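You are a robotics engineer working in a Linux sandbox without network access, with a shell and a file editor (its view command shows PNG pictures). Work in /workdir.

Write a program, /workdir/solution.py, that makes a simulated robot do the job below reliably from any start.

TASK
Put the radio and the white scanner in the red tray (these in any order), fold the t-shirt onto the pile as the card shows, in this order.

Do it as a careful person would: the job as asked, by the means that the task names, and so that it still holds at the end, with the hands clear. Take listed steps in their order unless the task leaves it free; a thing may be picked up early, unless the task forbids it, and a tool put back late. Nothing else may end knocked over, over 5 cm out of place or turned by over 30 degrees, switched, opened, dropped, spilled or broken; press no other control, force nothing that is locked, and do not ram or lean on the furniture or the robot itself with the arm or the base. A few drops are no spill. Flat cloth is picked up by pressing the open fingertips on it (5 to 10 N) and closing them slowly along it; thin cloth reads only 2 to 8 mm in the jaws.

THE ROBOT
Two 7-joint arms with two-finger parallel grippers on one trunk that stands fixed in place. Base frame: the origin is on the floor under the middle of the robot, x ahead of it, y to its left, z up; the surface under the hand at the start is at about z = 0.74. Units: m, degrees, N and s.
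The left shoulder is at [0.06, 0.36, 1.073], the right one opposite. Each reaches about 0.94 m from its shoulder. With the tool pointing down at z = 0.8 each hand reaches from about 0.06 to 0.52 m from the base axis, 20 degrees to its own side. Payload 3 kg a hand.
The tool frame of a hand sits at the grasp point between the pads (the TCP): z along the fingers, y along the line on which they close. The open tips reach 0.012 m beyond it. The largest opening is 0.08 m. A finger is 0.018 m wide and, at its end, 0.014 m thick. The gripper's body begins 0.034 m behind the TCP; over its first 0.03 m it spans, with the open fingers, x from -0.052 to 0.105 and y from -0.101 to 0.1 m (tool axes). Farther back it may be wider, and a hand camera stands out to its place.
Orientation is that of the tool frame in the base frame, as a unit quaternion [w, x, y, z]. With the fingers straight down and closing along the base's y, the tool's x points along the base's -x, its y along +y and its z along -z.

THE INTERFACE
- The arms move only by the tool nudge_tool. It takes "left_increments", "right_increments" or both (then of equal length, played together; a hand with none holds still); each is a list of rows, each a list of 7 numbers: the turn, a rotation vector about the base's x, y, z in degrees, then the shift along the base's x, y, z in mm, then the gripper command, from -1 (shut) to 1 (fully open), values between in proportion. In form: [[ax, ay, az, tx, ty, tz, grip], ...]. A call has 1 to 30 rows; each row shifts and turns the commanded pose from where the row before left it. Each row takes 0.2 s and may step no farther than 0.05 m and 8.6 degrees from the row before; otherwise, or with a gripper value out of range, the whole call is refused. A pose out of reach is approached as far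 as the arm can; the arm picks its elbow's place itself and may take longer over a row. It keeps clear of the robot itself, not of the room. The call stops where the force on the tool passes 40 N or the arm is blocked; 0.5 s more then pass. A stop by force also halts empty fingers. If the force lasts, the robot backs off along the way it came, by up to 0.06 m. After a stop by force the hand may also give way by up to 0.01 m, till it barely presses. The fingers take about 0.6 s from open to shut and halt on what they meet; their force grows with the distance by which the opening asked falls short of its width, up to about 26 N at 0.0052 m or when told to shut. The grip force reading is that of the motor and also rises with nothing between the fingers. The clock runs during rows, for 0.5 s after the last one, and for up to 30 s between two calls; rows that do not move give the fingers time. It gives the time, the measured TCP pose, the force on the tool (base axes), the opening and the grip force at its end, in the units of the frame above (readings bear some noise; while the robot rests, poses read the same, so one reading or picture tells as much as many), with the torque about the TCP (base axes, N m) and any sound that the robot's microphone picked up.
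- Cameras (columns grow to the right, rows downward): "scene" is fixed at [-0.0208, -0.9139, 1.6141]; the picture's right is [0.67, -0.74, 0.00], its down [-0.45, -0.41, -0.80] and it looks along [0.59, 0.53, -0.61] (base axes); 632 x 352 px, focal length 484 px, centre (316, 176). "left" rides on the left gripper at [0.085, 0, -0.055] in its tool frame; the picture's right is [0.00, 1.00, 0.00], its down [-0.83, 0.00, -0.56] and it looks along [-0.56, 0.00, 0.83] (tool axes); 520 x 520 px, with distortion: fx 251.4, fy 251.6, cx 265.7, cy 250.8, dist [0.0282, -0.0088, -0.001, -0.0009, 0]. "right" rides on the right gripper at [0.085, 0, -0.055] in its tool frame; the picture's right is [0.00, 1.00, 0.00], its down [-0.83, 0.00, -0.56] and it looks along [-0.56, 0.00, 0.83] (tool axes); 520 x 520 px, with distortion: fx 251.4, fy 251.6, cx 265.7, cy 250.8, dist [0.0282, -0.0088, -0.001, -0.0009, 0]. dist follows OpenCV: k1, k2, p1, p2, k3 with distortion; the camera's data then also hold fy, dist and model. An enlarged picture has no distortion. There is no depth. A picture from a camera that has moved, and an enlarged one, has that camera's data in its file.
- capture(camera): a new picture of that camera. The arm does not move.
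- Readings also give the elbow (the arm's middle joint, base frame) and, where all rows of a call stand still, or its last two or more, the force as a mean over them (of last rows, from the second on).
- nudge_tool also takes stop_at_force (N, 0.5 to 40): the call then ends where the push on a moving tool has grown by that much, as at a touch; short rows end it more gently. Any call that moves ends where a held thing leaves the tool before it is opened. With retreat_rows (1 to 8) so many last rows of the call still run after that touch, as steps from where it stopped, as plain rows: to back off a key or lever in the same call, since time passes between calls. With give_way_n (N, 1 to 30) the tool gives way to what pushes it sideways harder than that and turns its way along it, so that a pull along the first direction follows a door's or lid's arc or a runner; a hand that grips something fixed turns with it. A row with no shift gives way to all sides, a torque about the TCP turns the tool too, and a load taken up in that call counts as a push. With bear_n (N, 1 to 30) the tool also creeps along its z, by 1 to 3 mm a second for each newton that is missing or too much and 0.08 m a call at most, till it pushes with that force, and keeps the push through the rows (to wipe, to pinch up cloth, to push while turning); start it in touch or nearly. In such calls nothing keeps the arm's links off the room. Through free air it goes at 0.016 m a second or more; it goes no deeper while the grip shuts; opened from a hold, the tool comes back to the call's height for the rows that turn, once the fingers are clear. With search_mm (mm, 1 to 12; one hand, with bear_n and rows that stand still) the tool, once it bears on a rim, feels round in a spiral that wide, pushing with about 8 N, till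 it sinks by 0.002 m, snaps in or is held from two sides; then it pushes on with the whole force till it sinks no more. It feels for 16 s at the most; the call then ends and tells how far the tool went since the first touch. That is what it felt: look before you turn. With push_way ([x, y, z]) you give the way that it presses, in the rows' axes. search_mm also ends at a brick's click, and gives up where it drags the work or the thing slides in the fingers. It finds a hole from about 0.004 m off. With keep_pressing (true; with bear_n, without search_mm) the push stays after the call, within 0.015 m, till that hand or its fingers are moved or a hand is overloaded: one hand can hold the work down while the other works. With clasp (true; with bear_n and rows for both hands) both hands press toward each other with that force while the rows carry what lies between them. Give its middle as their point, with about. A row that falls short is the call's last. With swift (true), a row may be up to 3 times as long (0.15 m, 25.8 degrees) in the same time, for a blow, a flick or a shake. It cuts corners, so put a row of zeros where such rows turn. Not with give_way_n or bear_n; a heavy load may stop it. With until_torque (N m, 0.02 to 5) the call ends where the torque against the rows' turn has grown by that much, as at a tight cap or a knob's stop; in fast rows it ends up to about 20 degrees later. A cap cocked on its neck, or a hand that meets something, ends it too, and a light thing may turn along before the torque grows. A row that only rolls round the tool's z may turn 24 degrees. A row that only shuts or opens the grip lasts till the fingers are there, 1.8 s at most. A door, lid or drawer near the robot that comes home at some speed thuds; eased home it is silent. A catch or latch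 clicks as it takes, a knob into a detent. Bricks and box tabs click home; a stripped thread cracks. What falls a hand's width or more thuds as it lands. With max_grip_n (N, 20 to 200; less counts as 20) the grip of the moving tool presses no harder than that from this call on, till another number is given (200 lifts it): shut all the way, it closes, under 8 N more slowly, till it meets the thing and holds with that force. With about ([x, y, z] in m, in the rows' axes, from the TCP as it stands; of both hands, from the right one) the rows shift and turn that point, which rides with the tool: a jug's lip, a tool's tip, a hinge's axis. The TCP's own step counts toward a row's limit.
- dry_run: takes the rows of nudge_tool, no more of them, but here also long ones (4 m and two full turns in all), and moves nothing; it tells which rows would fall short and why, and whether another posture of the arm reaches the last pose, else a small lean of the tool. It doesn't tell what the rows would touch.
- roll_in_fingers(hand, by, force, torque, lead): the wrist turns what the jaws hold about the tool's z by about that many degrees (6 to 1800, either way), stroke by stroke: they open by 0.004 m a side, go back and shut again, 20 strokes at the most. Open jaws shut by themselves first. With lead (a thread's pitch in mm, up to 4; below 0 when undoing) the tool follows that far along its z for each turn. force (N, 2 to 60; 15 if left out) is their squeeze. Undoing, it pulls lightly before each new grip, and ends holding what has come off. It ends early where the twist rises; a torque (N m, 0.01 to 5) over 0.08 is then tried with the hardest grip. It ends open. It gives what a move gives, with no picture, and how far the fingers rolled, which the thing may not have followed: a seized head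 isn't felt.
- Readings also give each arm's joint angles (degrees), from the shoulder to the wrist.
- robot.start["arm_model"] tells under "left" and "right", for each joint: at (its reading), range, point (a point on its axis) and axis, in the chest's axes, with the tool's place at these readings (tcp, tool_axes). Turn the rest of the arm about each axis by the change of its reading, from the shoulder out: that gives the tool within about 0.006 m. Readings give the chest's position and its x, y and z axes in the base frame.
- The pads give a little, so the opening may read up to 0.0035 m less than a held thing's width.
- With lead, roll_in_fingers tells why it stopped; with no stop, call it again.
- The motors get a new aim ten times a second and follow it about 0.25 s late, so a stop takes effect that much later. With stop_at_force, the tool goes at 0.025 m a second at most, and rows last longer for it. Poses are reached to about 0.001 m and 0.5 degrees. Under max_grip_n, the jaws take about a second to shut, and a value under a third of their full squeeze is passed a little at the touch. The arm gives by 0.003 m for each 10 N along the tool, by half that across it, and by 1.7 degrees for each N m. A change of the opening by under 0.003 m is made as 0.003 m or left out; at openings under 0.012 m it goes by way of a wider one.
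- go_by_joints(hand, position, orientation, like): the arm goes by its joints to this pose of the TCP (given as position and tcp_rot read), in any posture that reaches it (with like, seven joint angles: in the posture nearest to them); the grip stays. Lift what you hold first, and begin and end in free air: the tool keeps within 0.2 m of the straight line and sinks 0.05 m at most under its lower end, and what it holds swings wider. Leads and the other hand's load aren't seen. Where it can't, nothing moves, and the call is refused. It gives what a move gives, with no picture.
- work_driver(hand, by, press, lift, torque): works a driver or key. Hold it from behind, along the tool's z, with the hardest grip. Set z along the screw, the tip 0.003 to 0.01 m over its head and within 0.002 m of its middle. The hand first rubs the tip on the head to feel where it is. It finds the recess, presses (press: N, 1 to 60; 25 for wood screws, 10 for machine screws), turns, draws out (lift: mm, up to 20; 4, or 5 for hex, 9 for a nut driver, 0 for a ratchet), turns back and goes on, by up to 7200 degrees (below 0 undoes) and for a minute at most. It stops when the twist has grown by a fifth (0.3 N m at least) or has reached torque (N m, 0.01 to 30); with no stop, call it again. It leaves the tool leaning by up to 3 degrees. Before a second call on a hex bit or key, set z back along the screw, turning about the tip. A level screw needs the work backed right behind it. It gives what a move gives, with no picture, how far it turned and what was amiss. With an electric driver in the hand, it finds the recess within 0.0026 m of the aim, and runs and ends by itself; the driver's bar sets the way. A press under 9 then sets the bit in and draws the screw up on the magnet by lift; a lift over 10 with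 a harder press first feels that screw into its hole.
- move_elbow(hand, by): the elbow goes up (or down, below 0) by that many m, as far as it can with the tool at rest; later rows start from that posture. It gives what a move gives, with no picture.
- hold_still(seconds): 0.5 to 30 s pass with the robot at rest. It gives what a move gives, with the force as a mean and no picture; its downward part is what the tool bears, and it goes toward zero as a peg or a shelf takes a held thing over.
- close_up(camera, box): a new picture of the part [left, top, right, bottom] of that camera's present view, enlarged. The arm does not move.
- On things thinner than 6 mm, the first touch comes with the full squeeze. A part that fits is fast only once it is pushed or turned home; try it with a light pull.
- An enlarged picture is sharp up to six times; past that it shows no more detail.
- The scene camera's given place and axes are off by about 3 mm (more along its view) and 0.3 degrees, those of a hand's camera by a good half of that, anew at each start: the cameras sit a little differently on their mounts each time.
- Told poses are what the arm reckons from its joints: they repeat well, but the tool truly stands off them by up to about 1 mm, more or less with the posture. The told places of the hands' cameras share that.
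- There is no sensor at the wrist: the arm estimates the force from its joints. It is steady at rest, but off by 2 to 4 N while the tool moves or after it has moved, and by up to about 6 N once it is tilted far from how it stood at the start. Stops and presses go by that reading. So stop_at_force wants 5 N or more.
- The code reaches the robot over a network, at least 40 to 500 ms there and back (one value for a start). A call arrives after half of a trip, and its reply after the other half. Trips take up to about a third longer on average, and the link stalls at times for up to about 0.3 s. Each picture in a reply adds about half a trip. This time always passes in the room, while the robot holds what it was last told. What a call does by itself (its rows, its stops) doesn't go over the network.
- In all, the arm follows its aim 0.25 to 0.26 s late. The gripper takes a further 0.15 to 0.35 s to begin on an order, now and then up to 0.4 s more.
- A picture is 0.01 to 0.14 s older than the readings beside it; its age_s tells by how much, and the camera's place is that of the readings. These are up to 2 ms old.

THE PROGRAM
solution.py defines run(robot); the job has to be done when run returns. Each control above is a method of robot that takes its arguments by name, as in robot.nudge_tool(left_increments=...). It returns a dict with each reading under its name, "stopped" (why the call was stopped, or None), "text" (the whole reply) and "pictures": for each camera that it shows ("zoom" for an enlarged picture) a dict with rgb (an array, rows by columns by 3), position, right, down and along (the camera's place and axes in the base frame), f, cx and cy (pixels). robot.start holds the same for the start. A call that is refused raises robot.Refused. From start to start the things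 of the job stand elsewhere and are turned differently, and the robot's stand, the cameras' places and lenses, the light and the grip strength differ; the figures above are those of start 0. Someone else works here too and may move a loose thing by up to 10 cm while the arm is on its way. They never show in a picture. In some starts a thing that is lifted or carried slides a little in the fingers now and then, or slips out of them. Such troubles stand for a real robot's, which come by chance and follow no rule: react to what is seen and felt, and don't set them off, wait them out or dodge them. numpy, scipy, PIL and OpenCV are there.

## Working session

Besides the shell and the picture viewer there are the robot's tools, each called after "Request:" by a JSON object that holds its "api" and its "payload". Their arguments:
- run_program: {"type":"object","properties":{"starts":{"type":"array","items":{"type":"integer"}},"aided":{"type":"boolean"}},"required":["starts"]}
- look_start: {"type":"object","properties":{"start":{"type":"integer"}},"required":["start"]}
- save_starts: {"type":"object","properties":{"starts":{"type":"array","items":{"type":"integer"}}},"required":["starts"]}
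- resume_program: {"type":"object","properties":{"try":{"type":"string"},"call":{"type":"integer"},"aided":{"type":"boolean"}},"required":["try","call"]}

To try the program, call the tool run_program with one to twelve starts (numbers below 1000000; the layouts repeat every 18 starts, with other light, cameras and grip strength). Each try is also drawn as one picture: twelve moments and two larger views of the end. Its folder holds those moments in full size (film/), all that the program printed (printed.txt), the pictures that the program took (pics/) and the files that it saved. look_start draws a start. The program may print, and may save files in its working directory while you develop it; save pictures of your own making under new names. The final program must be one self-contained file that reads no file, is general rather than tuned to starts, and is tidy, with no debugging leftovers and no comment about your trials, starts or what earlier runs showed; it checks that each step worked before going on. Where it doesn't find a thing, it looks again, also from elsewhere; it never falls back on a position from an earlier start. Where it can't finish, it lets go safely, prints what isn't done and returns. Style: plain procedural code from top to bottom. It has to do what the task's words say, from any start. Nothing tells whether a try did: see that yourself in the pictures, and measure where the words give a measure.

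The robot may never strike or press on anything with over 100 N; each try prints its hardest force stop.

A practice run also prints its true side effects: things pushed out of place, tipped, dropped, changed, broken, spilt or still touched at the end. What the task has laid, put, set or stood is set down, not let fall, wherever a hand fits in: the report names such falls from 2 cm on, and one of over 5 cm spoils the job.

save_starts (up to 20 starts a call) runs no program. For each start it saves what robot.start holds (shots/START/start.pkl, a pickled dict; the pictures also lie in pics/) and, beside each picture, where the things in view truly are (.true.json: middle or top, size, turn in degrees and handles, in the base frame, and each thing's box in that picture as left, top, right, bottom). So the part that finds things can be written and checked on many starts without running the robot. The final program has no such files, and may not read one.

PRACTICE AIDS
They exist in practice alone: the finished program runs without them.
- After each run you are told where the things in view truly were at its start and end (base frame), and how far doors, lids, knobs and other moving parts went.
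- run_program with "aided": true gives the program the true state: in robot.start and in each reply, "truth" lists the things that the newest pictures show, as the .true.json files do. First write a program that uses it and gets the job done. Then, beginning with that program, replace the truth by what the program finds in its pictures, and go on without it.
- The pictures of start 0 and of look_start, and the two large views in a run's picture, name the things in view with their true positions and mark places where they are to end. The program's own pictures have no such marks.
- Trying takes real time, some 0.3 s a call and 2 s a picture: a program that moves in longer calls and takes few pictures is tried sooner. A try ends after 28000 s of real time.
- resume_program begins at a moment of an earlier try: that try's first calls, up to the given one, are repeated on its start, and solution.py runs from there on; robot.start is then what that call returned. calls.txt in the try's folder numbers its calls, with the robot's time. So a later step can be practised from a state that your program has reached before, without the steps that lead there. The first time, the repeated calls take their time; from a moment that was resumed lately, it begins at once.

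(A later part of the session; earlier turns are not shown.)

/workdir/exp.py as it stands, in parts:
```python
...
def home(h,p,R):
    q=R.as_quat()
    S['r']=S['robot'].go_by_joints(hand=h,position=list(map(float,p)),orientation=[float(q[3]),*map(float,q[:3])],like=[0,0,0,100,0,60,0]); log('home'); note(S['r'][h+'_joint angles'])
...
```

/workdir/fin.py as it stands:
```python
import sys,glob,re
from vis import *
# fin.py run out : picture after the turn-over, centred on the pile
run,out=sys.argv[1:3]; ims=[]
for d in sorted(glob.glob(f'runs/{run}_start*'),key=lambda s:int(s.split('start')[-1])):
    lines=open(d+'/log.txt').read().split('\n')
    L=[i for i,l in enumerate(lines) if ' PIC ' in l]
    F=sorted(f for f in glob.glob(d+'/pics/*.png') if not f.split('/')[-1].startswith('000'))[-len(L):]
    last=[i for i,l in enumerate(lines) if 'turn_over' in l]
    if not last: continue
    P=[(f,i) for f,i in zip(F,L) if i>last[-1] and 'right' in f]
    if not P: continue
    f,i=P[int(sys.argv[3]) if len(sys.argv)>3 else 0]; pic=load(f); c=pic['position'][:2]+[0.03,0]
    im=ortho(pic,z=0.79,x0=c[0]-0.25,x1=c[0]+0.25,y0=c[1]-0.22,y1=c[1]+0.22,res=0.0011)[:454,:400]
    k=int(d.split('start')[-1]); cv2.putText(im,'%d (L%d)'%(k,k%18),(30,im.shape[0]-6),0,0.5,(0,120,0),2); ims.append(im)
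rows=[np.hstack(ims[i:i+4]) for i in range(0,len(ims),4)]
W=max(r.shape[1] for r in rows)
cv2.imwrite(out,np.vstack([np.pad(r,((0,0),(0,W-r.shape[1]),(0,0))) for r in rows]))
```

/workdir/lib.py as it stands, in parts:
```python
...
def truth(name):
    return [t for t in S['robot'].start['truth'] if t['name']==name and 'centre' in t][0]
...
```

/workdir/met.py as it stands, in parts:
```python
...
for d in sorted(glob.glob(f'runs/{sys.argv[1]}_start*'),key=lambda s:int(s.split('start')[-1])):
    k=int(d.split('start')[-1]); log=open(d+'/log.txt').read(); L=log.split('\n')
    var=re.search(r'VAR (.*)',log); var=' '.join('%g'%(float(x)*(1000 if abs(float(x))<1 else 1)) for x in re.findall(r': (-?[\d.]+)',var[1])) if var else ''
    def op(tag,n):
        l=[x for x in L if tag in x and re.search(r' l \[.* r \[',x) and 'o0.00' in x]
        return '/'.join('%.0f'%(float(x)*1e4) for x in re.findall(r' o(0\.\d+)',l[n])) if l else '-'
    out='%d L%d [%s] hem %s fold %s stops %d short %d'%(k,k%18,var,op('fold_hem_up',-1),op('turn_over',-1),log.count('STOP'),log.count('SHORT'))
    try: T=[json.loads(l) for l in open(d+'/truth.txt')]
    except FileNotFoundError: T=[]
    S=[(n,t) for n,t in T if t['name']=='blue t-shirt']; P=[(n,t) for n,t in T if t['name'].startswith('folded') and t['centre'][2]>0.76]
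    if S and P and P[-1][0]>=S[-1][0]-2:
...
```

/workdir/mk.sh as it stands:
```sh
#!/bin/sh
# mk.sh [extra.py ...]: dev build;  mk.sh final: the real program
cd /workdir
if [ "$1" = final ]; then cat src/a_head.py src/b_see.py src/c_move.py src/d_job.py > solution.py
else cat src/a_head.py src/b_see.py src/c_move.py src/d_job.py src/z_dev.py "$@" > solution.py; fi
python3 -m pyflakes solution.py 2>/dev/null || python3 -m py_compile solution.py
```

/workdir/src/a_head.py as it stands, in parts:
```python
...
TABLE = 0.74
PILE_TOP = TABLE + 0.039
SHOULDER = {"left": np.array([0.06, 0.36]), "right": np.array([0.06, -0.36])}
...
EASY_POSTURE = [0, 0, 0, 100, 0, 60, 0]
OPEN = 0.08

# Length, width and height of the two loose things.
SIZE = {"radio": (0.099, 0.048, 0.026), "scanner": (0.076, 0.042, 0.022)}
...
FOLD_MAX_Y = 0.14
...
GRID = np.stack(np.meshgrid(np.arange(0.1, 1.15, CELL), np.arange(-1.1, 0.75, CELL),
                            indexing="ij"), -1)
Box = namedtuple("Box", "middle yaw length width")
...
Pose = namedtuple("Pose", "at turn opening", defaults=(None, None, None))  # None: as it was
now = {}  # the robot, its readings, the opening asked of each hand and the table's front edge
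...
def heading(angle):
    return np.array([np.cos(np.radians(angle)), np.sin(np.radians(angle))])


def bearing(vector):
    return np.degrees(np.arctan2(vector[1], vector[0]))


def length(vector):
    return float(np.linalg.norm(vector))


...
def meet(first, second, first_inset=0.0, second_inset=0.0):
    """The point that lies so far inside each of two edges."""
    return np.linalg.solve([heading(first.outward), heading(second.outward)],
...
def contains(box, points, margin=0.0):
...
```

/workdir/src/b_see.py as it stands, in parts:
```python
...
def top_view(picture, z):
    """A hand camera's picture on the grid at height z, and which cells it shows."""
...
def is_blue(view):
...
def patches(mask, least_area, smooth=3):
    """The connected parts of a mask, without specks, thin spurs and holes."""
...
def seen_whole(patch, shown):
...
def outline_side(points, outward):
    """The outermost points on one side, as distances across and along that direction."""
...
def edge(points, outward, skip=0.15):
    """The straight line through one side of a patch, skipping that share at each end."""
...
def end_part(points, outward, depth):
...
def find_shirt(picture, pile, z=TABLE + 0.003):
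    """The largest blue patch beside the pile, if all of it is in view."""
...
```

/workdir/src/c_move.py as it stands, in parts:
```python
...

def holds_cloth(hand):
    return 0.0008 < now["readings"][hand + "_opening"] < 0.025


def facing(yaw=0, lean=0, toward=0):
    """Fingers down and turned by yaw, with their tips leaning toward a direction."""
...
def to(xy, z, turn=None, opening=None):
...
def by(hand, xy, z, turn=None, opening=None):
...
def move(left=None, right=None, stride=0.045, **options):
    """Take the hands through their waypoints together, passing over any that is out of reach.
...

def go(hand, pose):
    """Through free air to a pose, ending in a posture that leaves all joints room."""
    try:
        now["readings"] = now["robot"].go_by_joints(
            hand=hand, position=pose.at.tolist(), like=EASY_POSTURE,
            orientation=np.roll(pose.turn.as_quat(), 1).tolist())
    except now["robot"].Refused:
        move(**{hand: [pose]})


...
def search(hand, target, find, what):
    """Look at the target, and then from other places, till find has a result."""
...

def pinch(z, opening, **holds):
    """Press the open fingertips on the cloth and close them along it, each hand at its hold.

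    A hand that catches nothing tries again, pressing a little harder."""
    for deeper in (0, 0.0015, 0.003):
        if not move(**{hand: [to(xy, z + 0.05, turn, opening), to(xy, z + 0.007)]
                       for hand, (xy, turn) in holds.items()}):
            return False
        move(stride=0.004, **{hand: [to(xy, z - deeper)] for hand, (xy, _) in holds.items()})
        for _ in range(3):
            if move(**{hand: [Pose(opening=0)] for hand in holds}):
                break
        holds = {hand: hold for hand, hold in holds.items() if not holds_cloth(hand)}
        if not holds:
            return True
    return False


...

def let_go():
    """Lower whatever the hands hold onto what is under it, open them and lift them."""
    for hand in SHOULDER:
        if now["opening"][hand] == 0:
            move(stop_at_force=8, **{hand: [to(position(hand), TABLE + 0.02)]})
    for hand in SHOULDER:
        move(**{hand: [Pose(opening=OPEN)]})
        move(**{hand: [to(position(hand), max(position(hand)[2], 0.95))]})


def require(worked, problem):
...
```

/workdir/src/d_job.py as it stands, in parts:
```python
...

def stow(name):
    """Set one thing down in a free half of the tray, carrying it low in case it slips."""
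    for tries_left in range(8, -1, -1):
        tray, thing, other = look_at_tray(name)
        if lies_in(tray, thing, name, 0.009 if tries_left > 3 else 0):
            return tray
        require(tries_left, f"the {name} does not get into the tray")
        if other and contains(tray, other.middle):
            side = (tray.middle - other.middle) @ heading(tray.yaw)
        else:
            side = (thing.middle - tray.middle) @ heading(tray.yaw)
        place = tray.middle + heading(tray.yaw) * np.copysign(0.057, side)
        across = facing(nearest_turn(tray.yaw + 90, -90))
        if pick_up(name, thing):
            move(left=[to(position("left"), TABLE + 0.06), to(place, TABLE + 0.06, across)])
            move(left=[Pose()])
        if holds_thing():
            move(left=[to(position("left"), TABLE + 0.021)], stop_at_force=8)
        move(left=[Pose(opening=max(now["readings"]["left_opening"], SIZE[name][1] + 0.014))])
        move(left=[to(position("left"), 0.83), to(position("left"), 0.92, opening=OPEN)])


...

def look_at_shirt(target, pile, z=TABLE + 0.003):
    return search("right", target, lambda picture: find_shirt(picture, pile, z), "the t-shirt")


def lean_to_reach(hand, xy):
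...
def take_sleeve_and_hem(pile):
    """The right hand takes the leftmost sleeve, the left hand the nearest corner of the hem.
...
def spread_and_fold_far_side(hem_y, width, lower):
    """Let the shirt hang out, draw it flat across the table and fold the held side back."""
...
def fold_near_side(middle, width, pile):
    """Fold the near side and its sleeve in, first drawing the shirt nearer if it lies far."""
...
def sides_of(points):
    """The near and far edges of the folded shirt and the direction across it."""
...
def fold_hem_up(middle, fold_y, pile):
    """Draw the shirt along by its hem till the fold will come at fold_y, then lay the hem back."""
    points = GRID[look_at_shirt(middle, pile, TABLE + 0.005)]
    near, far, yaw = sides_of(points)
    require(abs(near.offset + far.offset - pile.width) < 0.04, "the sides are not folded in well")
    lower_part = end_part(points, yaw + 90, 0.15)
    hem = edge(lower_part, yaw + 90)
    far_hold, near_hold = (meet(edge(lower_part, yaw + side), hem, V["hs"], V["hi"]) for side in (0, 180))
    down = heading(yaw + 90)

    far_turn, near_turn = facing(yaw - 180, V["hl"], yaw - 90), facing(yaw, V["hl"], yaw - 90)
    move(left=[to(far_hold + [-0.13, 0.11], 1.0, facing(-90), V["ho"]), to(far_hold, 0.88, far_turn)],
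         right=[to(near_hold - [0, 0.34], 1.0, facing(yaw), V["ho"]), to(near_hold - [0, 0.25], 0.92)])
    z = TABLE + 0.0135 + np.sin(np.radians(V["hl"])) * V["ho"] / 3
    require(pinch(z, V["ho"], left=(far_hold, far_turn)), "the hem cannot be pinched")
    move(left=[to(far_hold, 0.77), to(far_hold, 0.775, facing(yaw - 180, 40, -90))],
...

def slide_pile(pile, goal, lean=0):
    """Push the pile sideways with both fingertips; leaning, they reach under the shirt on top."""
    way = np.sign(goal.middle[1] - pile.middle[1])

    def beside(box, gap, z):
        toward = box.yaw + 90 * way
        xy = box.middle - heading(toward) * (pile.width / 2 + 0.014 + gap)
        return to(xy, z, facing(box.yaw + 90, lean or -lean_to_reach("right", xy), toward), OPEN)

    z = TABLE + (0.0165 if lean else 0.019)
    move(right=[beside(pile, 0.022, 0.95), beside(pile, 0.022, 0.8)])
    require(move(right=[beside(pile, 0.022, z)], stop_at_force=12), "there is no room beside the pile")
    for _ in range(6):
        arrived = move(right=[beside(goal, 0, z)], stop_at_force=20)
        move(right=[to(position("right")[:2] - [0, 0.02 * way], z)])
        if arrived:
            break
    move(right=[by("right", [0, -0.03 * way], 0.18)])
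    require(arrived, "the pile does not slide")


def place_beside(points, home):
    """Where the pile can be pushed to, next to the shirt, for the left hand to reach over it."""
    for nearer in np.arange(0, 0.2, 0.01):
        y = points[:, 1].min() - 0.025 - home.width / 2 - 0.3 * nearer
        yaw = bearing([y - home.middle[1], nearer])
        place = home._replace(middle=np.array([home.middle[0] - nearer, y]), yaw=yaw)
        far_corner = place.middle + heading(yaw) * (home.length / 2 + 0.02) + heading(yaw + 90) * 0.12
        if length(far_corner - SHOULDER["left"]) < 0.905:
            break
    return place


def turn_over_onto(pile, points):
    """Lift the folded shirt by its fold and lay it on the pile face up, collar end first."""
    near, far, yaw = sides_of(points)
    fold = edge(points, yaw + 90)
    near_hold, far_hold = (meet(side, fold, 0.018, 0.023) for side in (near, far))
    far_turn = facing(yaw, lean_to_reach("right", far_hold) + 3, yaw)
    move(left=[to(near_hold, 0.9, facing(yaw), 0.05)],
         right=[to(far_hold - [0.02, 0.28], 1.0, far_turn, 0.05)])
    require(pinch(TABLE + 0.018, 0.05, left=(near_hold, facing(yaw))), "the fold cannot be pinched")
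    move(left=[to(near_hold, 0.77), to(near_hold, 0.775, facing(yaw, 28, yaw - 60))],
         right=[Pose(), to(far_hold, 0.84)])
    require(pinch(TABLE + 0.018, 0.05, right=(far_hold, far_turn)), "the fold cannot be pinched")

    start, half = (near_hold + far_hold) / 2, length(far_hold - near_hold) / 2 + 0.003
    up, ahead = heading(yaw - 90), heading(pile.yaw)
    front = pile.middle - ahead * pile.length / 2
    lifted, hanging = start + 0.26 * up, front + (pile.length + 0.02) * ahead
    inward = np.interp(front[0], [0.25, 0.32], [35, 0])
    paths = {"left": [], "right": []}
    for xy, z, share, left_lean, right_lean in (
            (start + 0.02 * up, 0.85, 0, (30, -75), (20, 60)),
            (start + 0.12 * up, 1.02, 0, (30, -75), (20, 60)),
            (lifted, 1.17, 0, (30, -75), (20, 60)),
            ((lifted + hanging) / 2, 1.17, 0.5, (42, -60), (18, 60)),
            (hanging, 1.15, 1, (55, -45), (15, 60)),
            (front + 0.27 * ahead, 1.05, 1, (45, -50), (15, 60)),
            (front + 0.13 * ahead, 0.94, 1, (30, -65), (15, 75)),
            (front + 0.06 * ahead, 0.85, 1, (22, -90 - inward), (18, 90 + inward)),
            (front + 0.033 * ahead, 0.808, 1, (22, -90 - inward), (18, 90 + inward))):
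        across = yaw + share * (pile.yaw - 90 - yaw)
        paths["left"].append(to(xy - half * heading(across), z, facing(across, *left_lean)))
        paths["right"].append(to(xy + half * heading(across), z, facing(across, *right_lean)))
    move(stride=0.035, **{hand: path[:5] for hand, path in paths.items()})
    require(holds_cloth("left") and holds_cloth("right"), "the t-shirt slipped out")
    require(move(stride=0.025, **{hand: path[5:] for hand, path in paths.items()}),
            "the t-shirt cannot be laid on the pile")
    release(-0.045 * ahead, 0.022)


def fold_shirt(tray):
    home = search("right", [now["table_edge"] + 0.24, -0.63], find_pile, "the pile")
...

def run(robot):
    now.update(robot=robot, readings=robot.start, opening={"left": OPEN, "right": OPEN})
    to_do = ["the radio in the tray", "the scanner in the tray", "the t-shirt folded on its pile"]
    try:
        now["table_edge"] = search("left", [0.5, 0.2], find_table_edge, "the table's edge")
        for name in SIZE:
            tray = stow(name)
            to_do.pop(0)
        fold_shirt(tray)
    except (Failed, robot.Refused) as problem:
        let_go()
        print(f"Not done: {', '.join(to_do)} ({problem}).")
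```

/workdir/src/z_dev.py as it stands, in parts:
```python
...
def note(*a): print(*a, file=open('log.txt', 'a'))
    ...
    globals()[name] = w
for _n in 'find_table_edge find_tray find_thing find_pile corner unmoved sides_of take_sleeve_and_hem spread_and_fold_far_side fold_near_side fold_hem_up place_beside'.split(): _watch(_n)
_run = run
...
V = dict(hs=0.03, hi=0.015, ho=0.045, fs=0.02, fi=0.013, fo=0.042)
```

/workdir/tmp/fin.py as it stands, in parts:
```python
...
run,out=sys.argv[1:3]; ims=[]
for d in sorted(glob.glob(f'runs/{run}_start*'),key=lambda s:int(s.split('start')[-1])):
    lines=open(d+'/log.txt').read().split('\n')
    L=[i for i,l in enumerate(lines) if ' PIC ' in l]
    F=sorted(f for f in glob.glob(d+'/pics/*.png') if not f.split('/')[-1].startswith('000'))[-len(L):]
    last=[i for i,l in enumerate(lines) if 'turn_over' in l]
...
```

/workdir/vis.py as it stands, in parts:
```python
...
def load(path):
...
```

```bash
cd /workdir && cat vis.py | head -20; cat src/a_head.py src/b_see.py src/c_move.py > tmp/core.py; sed -n '/^def sides_of/,/^$/p' src/d_job.py >> tmp/core.py; cat > skew.py <<'E'
import sys,glob,json,re
sys.path.insert(0,'tmp')
from core import *
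from vis import load
rows=[]
for run in sys.argv[1:]:
  for d in sorted(glob.glob(f'runs/{run}_start*')):
    log=open(d+'/log.txt').read(); lines=log.split('\n')
    L=[l for l in lines if ' PIC ' in l]
    F=sorted(f for f in glob.glob(d+'/pics/*.png') if not f.split('/')[-1].startswith('000'))[-len(L):]
    f=[f for f,l in zip(F,L) if 'look_at_shir' in l or 'search' in l and False]
    idx=[i for i,l in enumerate(lines) if 'place_beside' in l]
    if not idx: continue
    n=sum(' PIC ' in l for l in lines[:idx[0]])
    m=re.search(r'find_pile\(\) -> \(\[(.*?), (.*?)\] (\S+) (\S+) (\S+)\)',log); v=list(map(float,m.groups())); home=Box(np.array(v[:2]),*v[2:])
    for j in (n-1,n-2):
        p=find_shirt(load(F[j]),home,TABLE+0.01)
        if p is not None: break
    pts=GRID[p]
    near,far,yaw=sides_of(pts); fold=edge(pts,yaw+90)
    T=[json.loads(l) for l in open(d+'/truth.txt')]
    s=[t for n,t in T if t['name']=='blue t-shirt'][-1]; p=[t for n,t in T if t['name'].startswith('folded') and t['centre'][2]>0.76][-1]
    a=np.radians(p['yaw']+90); R=np.array([[np.cos(a),np.sin(a)],[-np.sin(a),np.cos(a)]])
    g=lambda q:R@(np.array(q[:2])-p['centre'][:2])*1000
    c=np.array(sorted(map(g,s['corners']),key=lambda q:(q[0]>0,q[1]))); nk=g(s['neck'])
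    axis=bearing((c[2]+c[3])/2-(c[0]+c[1])/2); ne=bearing(c[1]-c[0])-90
    ops=re.findall(r' o(0\.\d+)',[x for x in lines if 'turn_over' in x and re.search(r' l \[.* r \[',x) and 'o0.00' in x][-1])
    rows.append([fold.outward-90-yaw,near.outward-180-far.outward,axis,ne,nk[1],(c[0,1]+c[1,1])/2,(float(ops[0])-float(ops[1]))*1e3,home.middle[0]*10])
    print(d[5:],np.round(rows[-1],1))
print(np.round(np.corrcoef(np.array(rows).T),2))
E
python3 skew.py 021 022
```

```text
import cv2, json, numpy as np
def load(path):
    d=json.load(open(path.replace('.png','.json')))
    d={k:(np.array(v) if isinstance(v,list) else v) for k,v in d.items()}
    d['rgb']=cv2.imread(path)[:,:,::-1].copy()
    return d
def project(pic,P):
    d=np.asarray(P,float)-pic['position']
    z=d@pic['along']; x=d@pic['right']/z; y=d@pic['down']/z
    if pic.get('dist') is not None:
        k1,k2,p1,p2,k3=pic['dist']; r2=np.minimum(x*x+y*y,2.5); g=1+k1*r2+k2*r2**2+k3*r2**3
        x,y=x*g+2*p1*x*y+p2*(r2+2*x*x), y*g+p1*(r2+2*y*y)+2*p2*x*y
    u=pic['f']*x+pic['cx']; v=pic.get('fy',pic['f'])*y+pic['cy']
    u=np.where(z>0.01,u,-1e4)
    return np.stack([u,v],-1)
def ortho(pic,z=0.742,x0=0.1,x1=1.1,y0=-0.9,y1=0.7,res=0.0015,grid=True):
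    xs=np.arange(x1,x0,-res); ys=np.arange(y1,y0,-res)
    X,Y=np.meshgrid(xs,ys,indexing='ij')
    uv=project(pic,np.stack([X,Y,np.full_like(X,z)],-1)).astype(np.float32)
    im=cv2.remap(pic['rgb'][:,:,::-1],uv[...,0],uv[...,1],cv2.INTER_CUBIC)
021_start288 [ 0.5  2.7  0.6  0.8  2.  -1.5 -0.2  5. ]
021_start289 [ 1.9  2.1  1.9  1.2 13.3 -1.7  0.3  5.1]
021_start290 [ 0.6  3.5  2.8  0.8  1.  -7.5  0.3  4.4]
021_start291 [ 0.4  2.3  2.5  2.9  8.7 -0.9 -0.2  6.6]
021_start292 [-1.7  1.   1.2  4.8 -3.  -3.2  0.   4.2]
021_start294 [-2.9  3.3  1.1  5.3 -9.5 -6.5 -0.3  4.4]
021_start295 [ -1.6   3.5  -2.7   3.4 -29.3  -5.    0.5   5.1]
021_start297 [ -2.8   4.4  -3.9  -1.6 -26.4   2.8   0.7   4.4]
021_start298 [ 0.1  3.7  2.3  1.6 10.6 -3.4  2.2  5.2]
021_start302 [  1.1   3.2  -0.3   2.9 -12.8  -3.9  -0.3   4.5]
021_start304 [ -3.4  -2.6  -1.7  -1.1 -12.    1.1   0.7   4.6]
021_start305 [-0.1  3.9  0.2  0.9 -2.2 -3.7 -0.2  5.5]
022_start306 [-3.   6.2 -1.2  1.7  1.  -2.5 -0.9  4.9]
022_start307 [-1.1  3.2  1.9 -1.5 11.8  1.5  0.7  5.1]
022_start309 [ 2.1  1.   3.9  0.1 13.2 -1.4 -0.5  6.6]
022_start310 [-2.   3.   2.   2.8  1.7 -6.4 -1.   4.2]
022_start311 [-2.9  3.4  0.2  5.6 -6.9 -5.2 -0.4  5.2]
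022_start312 [ -0.8   3.2  -1.6   0.2 -10.6  -0.8   0.    4.4]
022_start314 [-1.   2.9 -0.5  1.6  7.2 -0.9  0.4  5. ]
022_start315 [-2.5  4.8  2.2  3.1  9.6 -3.7 -1.2  4.4]
022_start316 [ -0.9   3.6  -4.4   0.4 -19.3   2.7   0.6   5.2]
022_start317 [  0.6  -0.3   4.2  -0.8 -10.9 -11.6  -0.4   4.4]
022_start318 [  1.1   0.6   2.1   1.8 -11.3  -6.1   0.    4.7]
022_start319 [-2.3 -2.  -2.9  1.3  0.6 -3.   0.   5.6]
[[ 1.   -0.11  0.52 -0.23  0.33 -0.16  0.1   0.36]
 [-0.11  1.   -0.09  0.21  0.01  0.09 -0.1  -0.11]
 [ 0.52 -0.09  1.    0.12  0.64 -0.54 -0.23  0.11]
 [-0.23  0.21  0.12  1.    0.01 -0.41 -0.34 -0.07]
 [ 0.33  0.01  0.64  0.01  1.    0.03 -0.11  0.4 ]
 [-0.16  0.09 -0.54 -0.41  0.03  1.    0.36  0.31]
 [ 0.1  -0.1  -0.23 -0.34 -0.11  0.36  1.    0.07]
 [ 0.36 -0.11  0.11 -0.07  0.4   0.31  0.07  1.  ]]
```

```bash
cd /workdir && cat > skew.py <<'E'
import sys,glob,json,re
sys.path.insert(0,'tmp')
from core import *
from vis import load
rows=[]
for run in sys.argv[1:]:
  for d in sorted(glob.glob(f'runs/{run}_start*')):
    log=open(d+'/log.txt').read(); lines=log.split('\n')
    L=[l for l in lines if ' PIC ' in l]
    F=sorted(f for f in glob.glob(d+'/pics/*.png') if not f.split('/')[-1].startswith('000'))[-len(L):]
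    idx=[i for i,l in enumerate(lines) if 'place_beside' in l]
    if not idx: continue
    n=sum(' PIC ' in l for l in lines[:idx[0]])
    m=re.search(r'find_pile\(\) -> \(\[(.*?), (.*?)\] (\S+) (\S+) (\S+)\)',log); v=list(map(float,m.groups())); home=Box(np.array(v[:2]),*v[2:])
    for j in (n-1,n-2):
        p=find_shirt(load(F[j]),home,TABLE+0.01)
        if p is not None: break
    call=int(L[j].split()[0])
    pts=GRID[p]
    near,far,yaw=sides_of(pts); fold=edge(pts,yaw+90)
    a_,b_=(meet(side,fold,0.018,0.023) for side in (near,far)); mid=(a_+b_)/2; ax=(b_-a_)/length(b_-a_)
    T=[json.loads(l) for l in open(d+'/truth.txt')]
    s0=[t for n_,t in T if t['name']=='blue t-shirt' and n_==call][0]
    tn=(np.array(s0['neck'][:2])-mid)@ax*1000
    est=[]
    for depth in (0.03,0.05):
        e=(end_part(pts,yaw-90,depth)-mid)@ax*1000; est+=[(e.min()+e.max())/2]
    est+=[e.mean()]
    s=[t for n,t in T if t['name']=='blue t-shirt'][-1]; p=[t for n,t in T if t['name'].startswith('folded') and t['centre'][2]>0.76][-1]
    a=np.radians(p['yaw']+90); R=np.array([[np.cos(a),np.sin(a)],[-np.sin(a),np.cos(a)]])
    g=lambda q:R@(np.array(q[:2])-p['centre'][:2])*1000
    c=np.array(sorted(map(g,s['corners']),key=lambda q:(q[0]>0,q[1]))); nk=g(s['neck'])
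    rows.append([tn,*est,nk[1],(c[2,1]+c[3,1])/2,bearing(c[1]-c[0])-90])
    print(d[5:],np.round(rows[-1],0))
print(np.round(np.corrcoef(np.array(rows).T),2)[4:]); r=np.array(rows)
for i in range(4): 
    f=np.polyfit(r[:,i],r[:,4],1); print(i,f.round(2),np.std(r[:,4]-np.polyval(f,r[:,i])).round(1),np.std(r[:,4]).round(1))
E
python3 skew.py 021 022
```

```text
021_start288 [-0.  0.  0.  2.  2.  2.  1.]
021_start289 [-21.  -9.  -8.  -3.  13.   9.   1.]
021_start290 [-3.  8.  0. 13.  1.  9.  1.]
021_start291 [-0. -0.  2.  1.  9. 13.  3.]
021_start292 [17. 16. 10. 18. -3.  4.  5.]
021_start294 [10. 29. 16. 31. -9. -0.  5.]
021_start295 [ 14.  17.   9.  20. -29. -20.   3.]
021_start297 [ 17.  30.  15.  34. -26. -19.  -2.]
021_start298 [-10.   6.   3.  10.  11.  10.   2.]
021_start302 [  3.   0.  -3.   3. -13.  -6.   3.]
021_start304 [  4.  25.  26.  37. -12.  -9.  -1.]
021_start305 [-3.  7.  7. 12. -2. -2.  1.]
022_start306 [ 15.  15.  16.  21.   1. -10.   2.]
022_start307 [-3. -1.  6.  5. 12. 13. -1.]
022_start309 [-12. -12. -12.  -9.  13.  21.   0.]
022_start310 [12. 19. 13. 23.  2.  5.  3.]
022_start311 [18. 21. 16. 25. -7. -4.  6.]
022_start312 [  8.   8.   9.  12. -11. -10.   0.]
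022_start314 [ 2. 15. 12. 16.  7. -4.  2.]
022_start315 [ 2. 16. 18. 28. 10.  9.  3.]
022_start316 [ 11.  10.   7.  12. -19. -22.   0.]
022_start317 [ -1.  -6.   1.   1. -11.  13.  -1.]
022_start318 [  9.   2.  -2.   6. -11.   5.   2.]
022_start319 [ -8.  25.  14.  30.   1. -21.   1.]
[[-0.67 -0.45 -0.31 -0.4   1.    0.72  0.01]
 [-0.51 -0.65 -0.54 -0.6   0.72  1.    0.01]
 [ 0.37  0.28  0.16  0.21  0.01  0.01  1.  ]]
0 [-0.8  -0.42] 8.8 11.8
1 [-0.46  1.54] 10.6 11.8
2 [-0.42  0.  ] 11.2 11.8
3 [-0.39  2.52] 10.8 11.8
```

```bash
cd /workdir && python3 st.py 022 look_at_shir -1 tmp/pk.png 4 0.0014 0.35 0.8 -0.3 0.2 0.75 && python3 fin.py 022 tmp/fin.png
```

```text
(no output)
```

View /workdir/tmp/pk.png

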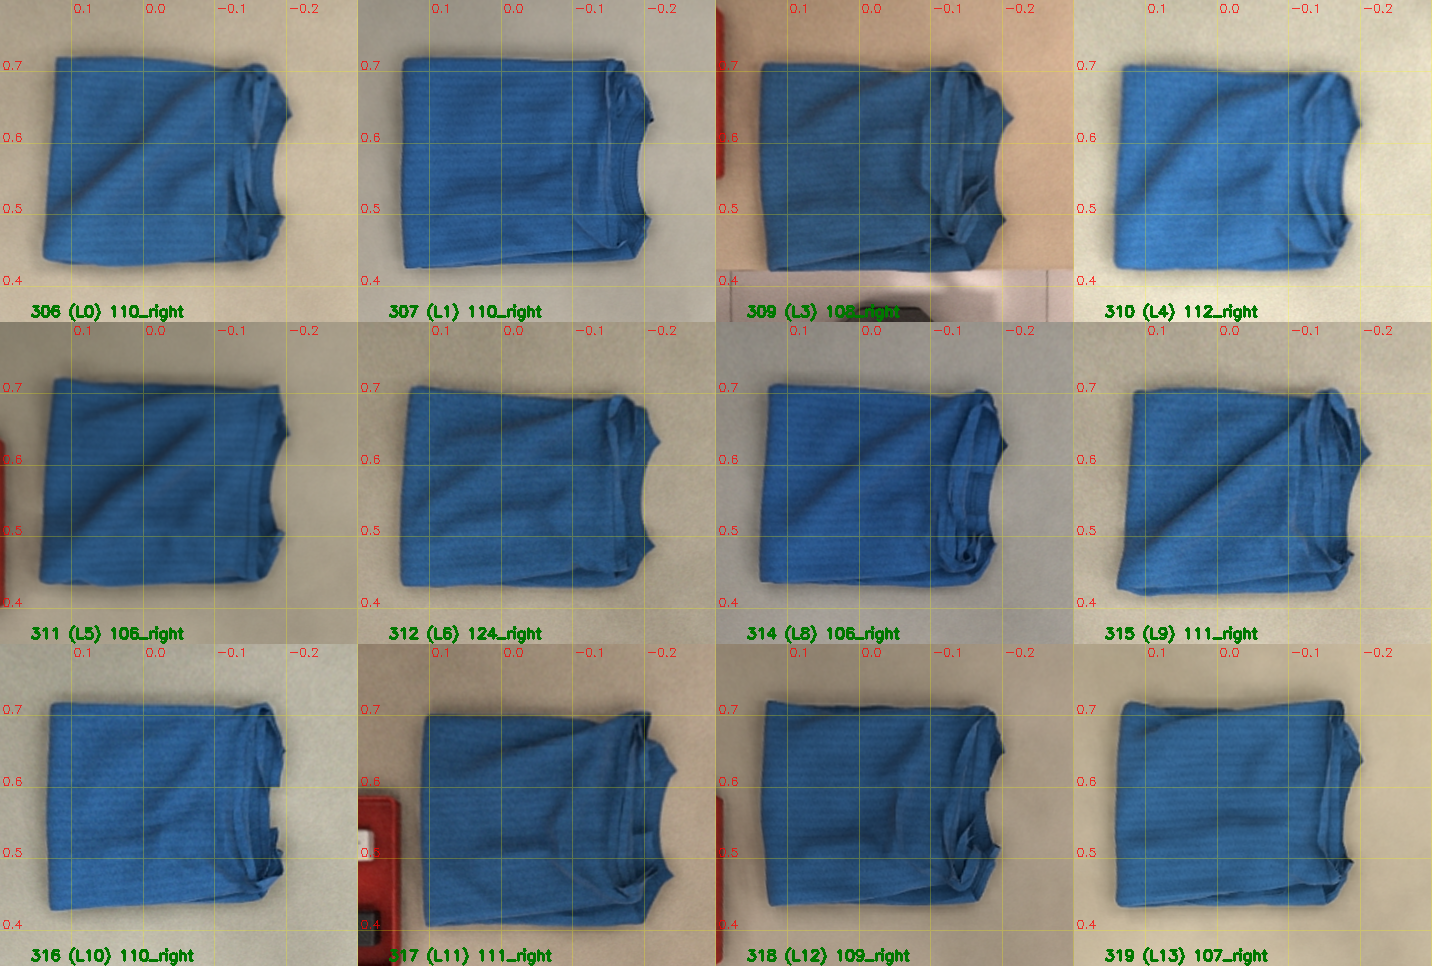

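View /workdir/tmp/fin.png

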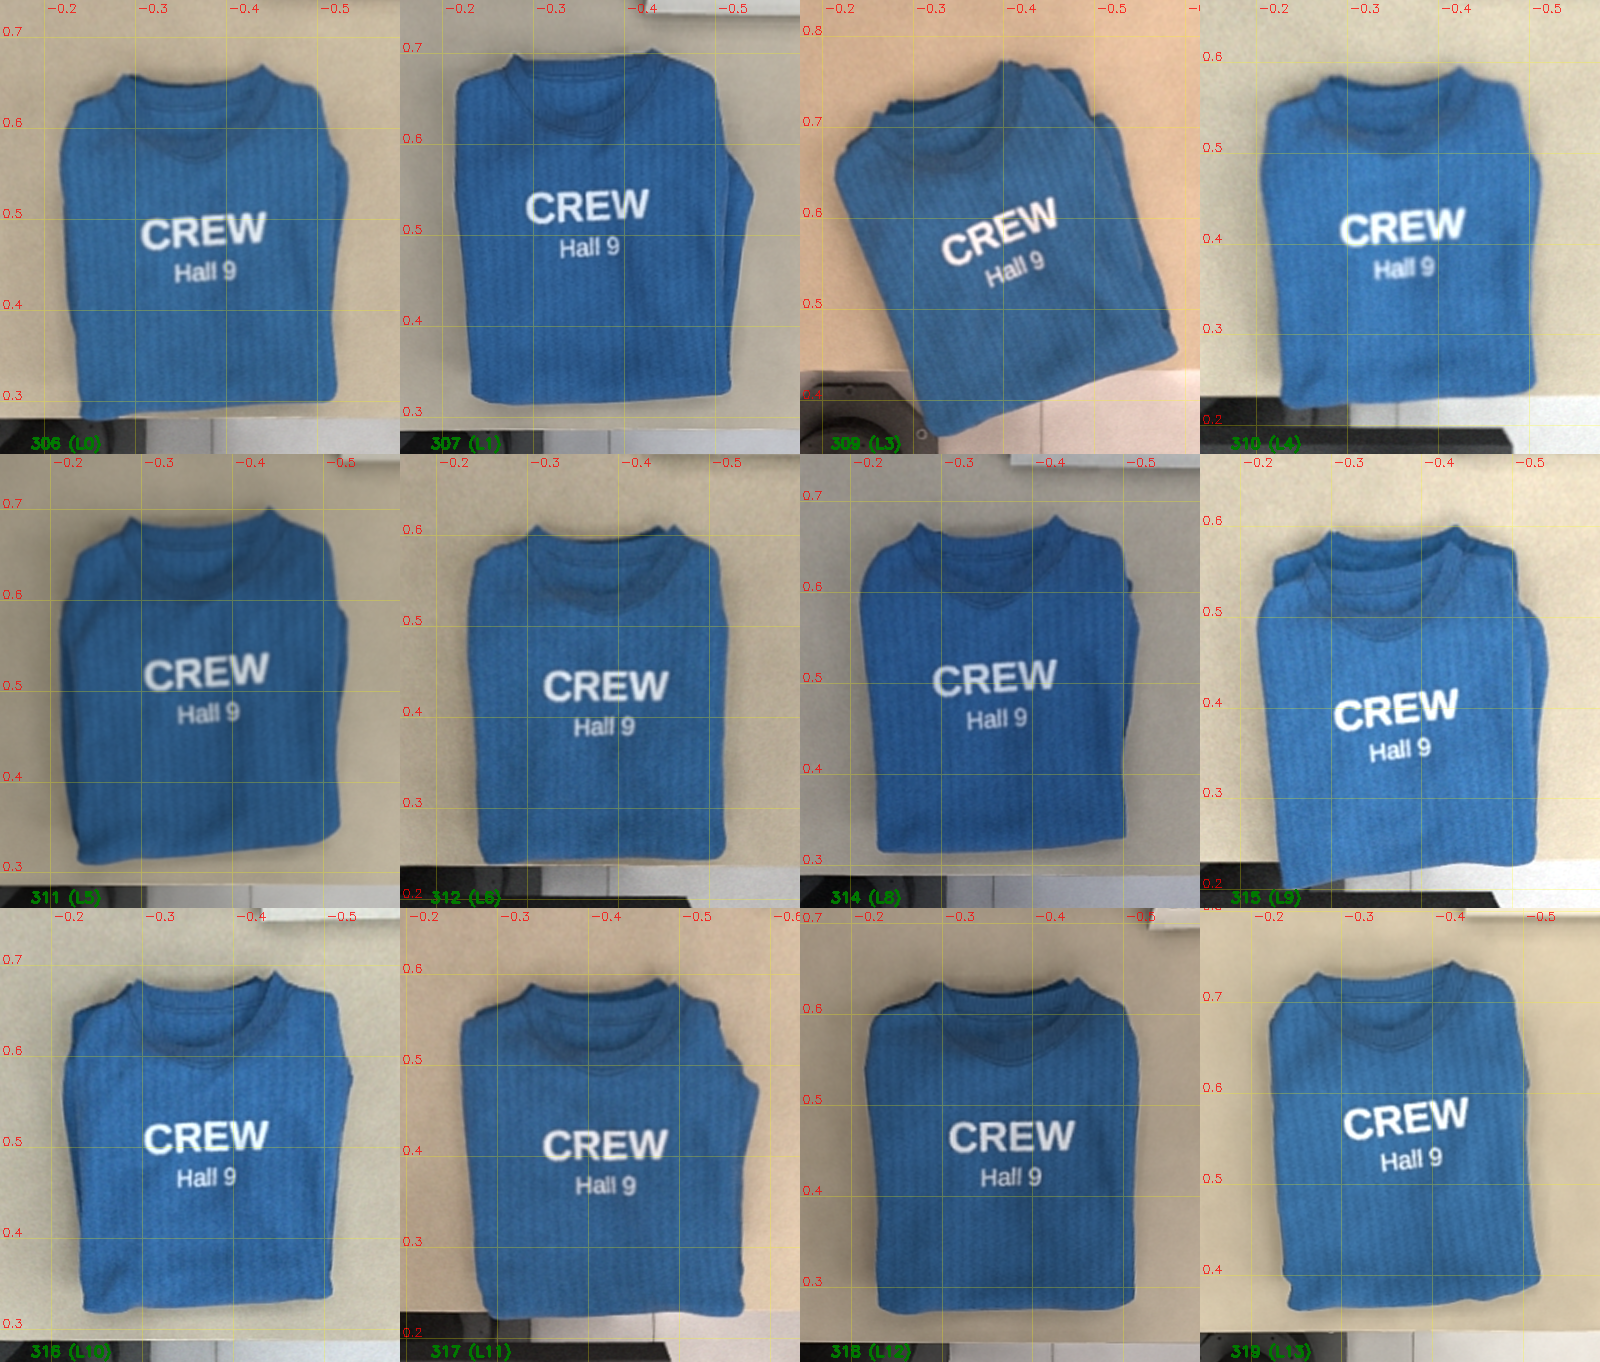

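```bash
cd /workdir && cp -r src tmp/src_022 && python3 - <<'E'
import re
p='src/c_move.py'; s=open(p).read()
a=s.index('def pinch('); b=s.index('def let_go(')
s=s[:a]+'''def pinch(z, opening, layers=2, **holds):
    """Press the open fingertips on the cloth and close them along it, each hand at its hold.

    A hand that does not catch all the layers tries again, pressing a little harder."""
    hands = list(holds)
    for deeper in (0, 0.001, 0.002):
        if deeper:
            open_fingers(holds, opening)
        if not move(**{hand: [to(xy, z + 0.05, turn, opening), to(xy, z + 0.007)]
                       for hand, (xy, turn) in holds.items()}):
            return False
        move(stride=0.004, **{hand: [to(xy, z - deeper)] for hand, (xy, _) in holds.items()})
        open_fingers(holds, 0)
        holds = {hand: hold for hand, hold in holds.items() if not holds_cloth(hand, layers)}
        if not holds:
            break
    return all(holds_cloth(hand) for hand in hands)


def release(away, opening=0.03, rise=0.005, hands=("left", "right")):
    """Open the fingers, draw them off the cloth's edge and lift them clear."""
    open_fingers(hands, opening)
    move(stride=0.03, **{hand: [by(hand, away, rise), by(hand, away, 0.06),
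                                by(hand, away + SHOULDER[hand] / 8, 0.13, opening=OPEN)]
                         for hand in hands})


'''+s[b:]
s=s.replace('''def holds_cloth(hand):
    return 0.0008 < now["readings"][hand + "_opening"] < 0.025
''','''def holds_cloth(hand, layers=1):
    return layers * LAYER < now["readings"][hand + "_opening"] < 0.025
''')
s=s.replace('''def go(hand, pose):''','''def set_fingers(hands, opening):
    """Open or shut the fingers where they are, going on if a call is cut short."""
    for _ in range(3):
        if move(**{hand: [Pose(opening=opening)] for hand in hands}):
            break


def go(hand, pose):''').replace('open_fingers(','set_fingers(')
open(p,'w').write(s)
p='src/a_head.py'; s=open(p).read()
s=s.replace('''OPEN = 0.08
''','''OPEN = 0.08
LAYER = 0.00087  # the least that one layer of cloth adds to the opening of shut fingers
''')
open(p,'w').write(s)
E
grep -h "take_sleeve.*pinch\|fold_near.*pinch" runs/022_start*/log.txt | grep -o "o0\.00[0-9]*" | sort | uniq -c | tr '\n' ' '
```

```text
      1 o0.0006       2 o0.0022       3 o0.0024       2 o0.0025       4 o0.0026       4 o0.0027       4 o0.0028       2 o0.0029       1 o0.0030       6 o0.0031       6 o0.0032       3 o0.0033       3 o0.0034       4 o0.0036       2 o0.0038       1 o0.0039       1 o0.0040 
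```

```bash
cd /workdir && python3 - <<'E'
p='src/a_head.py'; s=open(p).read()
s=s.replace("LAYER = 0.00087  # the least that one layer of cloth adds to the opening of shut fingers\n","")
open(p,'w').write(s)
p='src/c_move.py'; s=open(p).read()
s=s.replace('''def holds_cloth(hand, layers=1):
    return layers * LAYER < now''','''def holds_cloth(hand, thickness=0.0008):
    return thickness < now''')
s=s.replace("def pinch(z, opening, layers=2, **holds):","def pinch(z, opening, thickness=0.0015, **holds):")
s=s.replace("A hand that does not catch all the layers tries again, pressing a little harder.","A hand that catches less than that thickness tries again, pressing a little harder.")
s=s.replace("holds_cloth(hand, layers)}","holds_cloth(hand, thickness)}")
open(p,'w').write(s)

p='src/d_job.py'; s=open(p).read()
a=s.index('    far_hold, near_hold = (meet(edge(lower_part, yaw + side), hem, V["hs"]'); b=s.index('def slide_pile(')
s=s[:a]+'''    far_hold, near_hold = (meet(edge(lower_part, yaw + side), hem, 0.016, V["hi"]) for side in (0, 180))
    ahead, down = heading(yaw), heading(yaw + 90)

    # The slight lean keeps the outer fingertip on the table, to get under all the layers.
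    far_turn, near_turn = facing(yaw - 180, V["hl"], yaw - 90), facing(yaw, V["hl"], yaw - 90)
    move(left=[to(far_hold + [-0.13, 0.11], 1.0, facing(-90), V["ho"]), to(far_hold, 0.88, far_turn)],
         right=[to(near_hold - [0, 0.34], 1.0, facing(yaw), V["ho"]), to(near_hold - [0, 0.25], 0.92)])
    z = TABLE + 0.0135 + np.sin(np.radians(V["hl"])) * V["ho"] / 3
    require(pinch(z, V["ho"], 0.0035, left=(far_hold, far_turn)), "the hem cannot be pinched")
    move(left=[to(far_hold, 0.78), to(far_hold, 0.787, facing(yaw - 180, 35, -90))],
         right=[Pose(), to(near_hold - [0, 0.02], 0.83)])
    require(pinch(z, V["ho"], 0.0035, right=(near_hold, near_turn)), "the hem cannot be pinched")

    flap = pile.length - 0.033 - V["hi"]
    to_fold = fold_y - (far_hold + near_hold)[1] / 2
    paths = {}
    for hand, hold, short, turn, last_turn in (
            ("left", far_hold, 0.028, None, facing(yaw - 180, 25, -80)),
            ("right", near_hold, 0.018, facing(yaw, 30, 90), facing(yaw, 35, 60))):
        drawn = hold + down * (to_fold + flap - 0.102)
        goal = hold + down * (to_fold - flap + short) - 0.006 * ahead
        paths[hand] = [to(hold, 0.84, turn), to((hold + drawn) / 2, 0.98), to(drawn, 1.03),
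                       to(drawn - 0.2 * down, 1.04), to(goal + 0.2 * down, 0.97),
                       to(goal + 0.06 * down, 0.86, last_turn), to(goal, 0.785)]
    require(move(stride=0.033, **paths), "the hem cannot be folded up")
    set_fingers(paths, 0.03)
    move(stride=0.03, right=[by("right", -0.025 * down, 0.005), by("right", -0.05 * down, 0.05),
                             by("right", [-0.03, -0.15], 0.15, opening=OPEN)])
    release(-0.025 * down, hands=["left"])
    return np.array([middle[0], fold_y - pile.length / 2])


'''+s[b:]
a=s.index('def turn_over_onto('); b=s.index('def run(')
s=s[:a]+'''def turn_over_onto(pile, points):
    """Lift the folded shirt by its fold and lay it on the pile face up, collar end first."""
    near, far, yaw = sides_of(points)
    fold = edge(points, yaw + 90)
    near_hold, far_hold = (meet(side, fold, 0.018, 0.023) for side in (near, far))
    far_turn = facing(yaw, lean_to_reach("right", far_hold) + 3, yaw)
    move(left=[to(near_hold, 0.9, facing(yaw), 0.05)],
         right=[to(far_hold - [0.02, 0.28], 1.0, far_turn, 0.05)])
    require(pinch(TABLE + 0.018, 0.05, 0.0045, left=(near_hold, facing(yaw))),
            "the fold cannot be pinched")
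    move(left=[to(near_hold, 0.77), to(near_hold, 0.775, facing(yaw, 28, yaw - 60))],
         right=[Pose(), to(far_hold, 0.84)])
    require(pinch(TABLE + 0.018, 0.05, 0.0045, right=(far_hold, far_turn)),
            "the fold cannot be pinched")

    # If the fold is not square to the shirt, the collar hangs off to one side: aim against that.
    start, half = (near_hold + far_hold) / 2, length(far_hold - near_hold) / 2 + 0.003
    collar_end = (end_part(points, yaw - 90, 0.03) - start) @ heading(fold.outward - 90)
    lay_yaw = pile.yaw + 0.6 * bearing([pile.length, (collar_end.min() + collar_end.max()) / 2])
    up, ahead = heading(yaw - 90), heading(lay_yaw)
    front = pile.middle - heading(pile.yaw) * pile.length / 2
    lifted, hanging = start + 0.26 * up, front + (pile.length + 0.02) * ahead
    inward = np.interp(front[0], [0.25, 0.32], [35, 0])
    paths = {"left": [], "right": []}
    for xy, z, share, left_lean, right_lean in (
            (start + 0.02 * up, 0.85, 0, (30, -75), (20, 60)),
            (start + 0.12 * up, 1.02, 0, (30, -75), (20, 60)),
            (lifted, 1.17, 0, (30, -75), (20, 60)),
            ((lifted + hanging) / 2, 1.17, 0.5, (42, -60), (18, 60)),
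            (hanging, 1.15, 1, (55, -45), (15, 60)),
            (front + 0.27 * ahead, 1.05, 1, (45, -50), (15, 60)),
            (front + 0.13 * ahead, 0.94, 1, (30, -65), (15, 75)),
            (front + 0.06 * ahead, 0.85, 1, (22, -90 - inward), (18, 90 + inward)),
            (front + 0.028 * ahead, 0.808, 1, (22, -90 - inward), (18, 90 + inward))):
        across = yaw + share * (lay_yaw - 91 - yaw)
        paths["left"].append(to(xy - half * heading(across), z, facing(across, *left_lean)))
        paths["right"].append(to(xy + half * heading(across), z, facing(across, *right_lean)))
    move(stride=0.035, **{hand: path[:5] for hand, path in paths.items()})
    require(holds_cloth("left") and holds_cloth("right"), "the t-shirt slipped out")
    now["robot"].hold_still(seconds=1)
    require(move(stride=0.025, **{hand: path[5:] for hand, path in paths.items()}),
            "the t-shirt cannot be laid on the pile")
    release(-0.05 * ahead, 0.04, 0.01)


def bulge_at_side(points, pile):
    """The part that stands out most from a side: how far, toward where, and its outermost point."""
    bulges = []
    for outward in (pile.yaw + 90, pile.yaw - 90):
        along, out = outline_side(points - pile.middle, outward)
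        ends = [-0.13, 0.13]
        base = np.maximum(np.interp(along, ends, np.interp(ends, along, out)), pile.width / 2)
        most = np.argmax(np.where(np.abs(along) < 0.13, out - base, -np.inf))
        bulges.append((out[most] - base[most], outward,
                       pile.middle + along[most] * heading(outward + 90) + out[most] * heading(outward)))
    return max(bulges, key=lambda bulge: bulge[0])


def tuck_in(pile):
    """Push in what sticks out at the sides; tell whether the shirt then lies neatly on the pile."""
    for tries_left in range(3, -1, -1):
        points = GRID[search("right", pile.middle, lambda picture: find_on_pile(picture, pile),
                             "the t-shirt on the pile")]
        excess_out, outward, tip = bulge_at_side(points, pile)
        if excess_out < 0.013 or excess_out > 0.06 or not tries_left:
            break
        way = heading(outward)
        rim = tip - way * ((tip - pile.middle) @ way - pile.width / 2)
        move(right=[to(tip + 0.024 * way, 0.9, facing(pile.yaw + 90), 0.04),
                    to(tip + 0.024 * way, PILE_TOP + 0.005)])
        move(stride=0.012, right=[to(rim + 0.019 * way, PILE_TOP + 0.005),
                                  to(rim + 0.016 * way, PILE_TOP + 0.015),
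                                  to(tip - (excess_out + 0.005) * way, PILE_TOP + 0.015),
                                  to(rim + 0.04 * way, PILE_TOP + 0.017)])
        move(right=[by("right", 0.01 * way, 0.12, opening=OPEN)])
    return excess_out < 0.02 and contains(pile, points, 0.035).all()


def fold_shirt(tray):
    home = search("right", [now["table_edge"] + 0.24, -0.63], find_pile, "the pile")
    tray_y = tray.middle[1] - tray.width / 2
    room = tray_y - (home.middle[1] + home.width / 2)
    width = home.width - 0.002

    lower = take_sleeve_and_hem(home)
    middle = spread_and_fold_far_side(tray_y - np.clip(room - 0.66, 0.03, 0.045), width, lower)
    middle = fold_near_side(middle, width, home)
    middle = fold_hem_up(middle, min(FOLD_MAX_Y, tray_y - 0.035), home)
    points = GRID[look_at_shirt(middle, home, TABLE + 0.01)]

    home = search("right", home.middle, find_pile, "the pile")
    pile = place_beside(points, home)
    slide_pile(home, pile)
    pile = search("right", pile.middle, find_pile, "the pile")
    try:
        turn_over_onto(pile, points)
        neat = tuck_in(pile)
    finally:
        let_go()
        slide_pile(pile, home, 24)
    points = GRID[search("right", home.middle, lambda picture: find_on_pile(picture, home),
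                         "the pile at its place")]
    require(contains(home, points, 0.05).all(), "the pile is not back at its place")
    require(neat, "the t-shirt does not lie neatly on the pile")


'''+s[b:]
s=s.replace('''            tray = stow(name)
            to_do.pop(0)
        fold_shirt(tray)''','''            stow(name)
            to_do.pop(0)
        fold_shirt(tray=stow("radio"))''')
open(p,'w').write(s)

p='src/b_see.py'; s=open(p).read()
s=s.rstrip('\n')+'''


def find_on_pile(picture, pile):
    """The outline of the pile with the shirt on top of it."""
    view, shown = top_view(picture, PILE_TOP + 0.008)
    for patch in patches(is_blue(view) & shown, 0.06):
        if seen_whole(patch, shown) and contains(pile, GRID[patch].mean(0)):
            return patch
    return None

'''
open(p,'w').write(s)
p='src/z_dev.py'; s=open(p).read()
s=s.replace("fold_hem_up place_beside'","fold_hem_up place_beside bulge_at_side tuck_in'")
open(p,'w').write(s)
E
cat > tmp/x_var.py <<'E'
def vary(K):
    i = STARTS.index(K)
    V.clear()
    V.update(hi=[0.022,0.026][i//2%2], ho=[0.058,0.066][i//2%2], hl=[3,6][i%2])
    note('VAR', V)
STARTS = [324, 325, 326, 327, 328, 330, 331, 333, 334, 337, 338, 340]
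E
./mk.sh tmp/x_var.py; grep -n "across = yaw + share" src/d_job.py
```

```text
292:        across = yaw + share * (lay_yaw - 91 - yaw)
```

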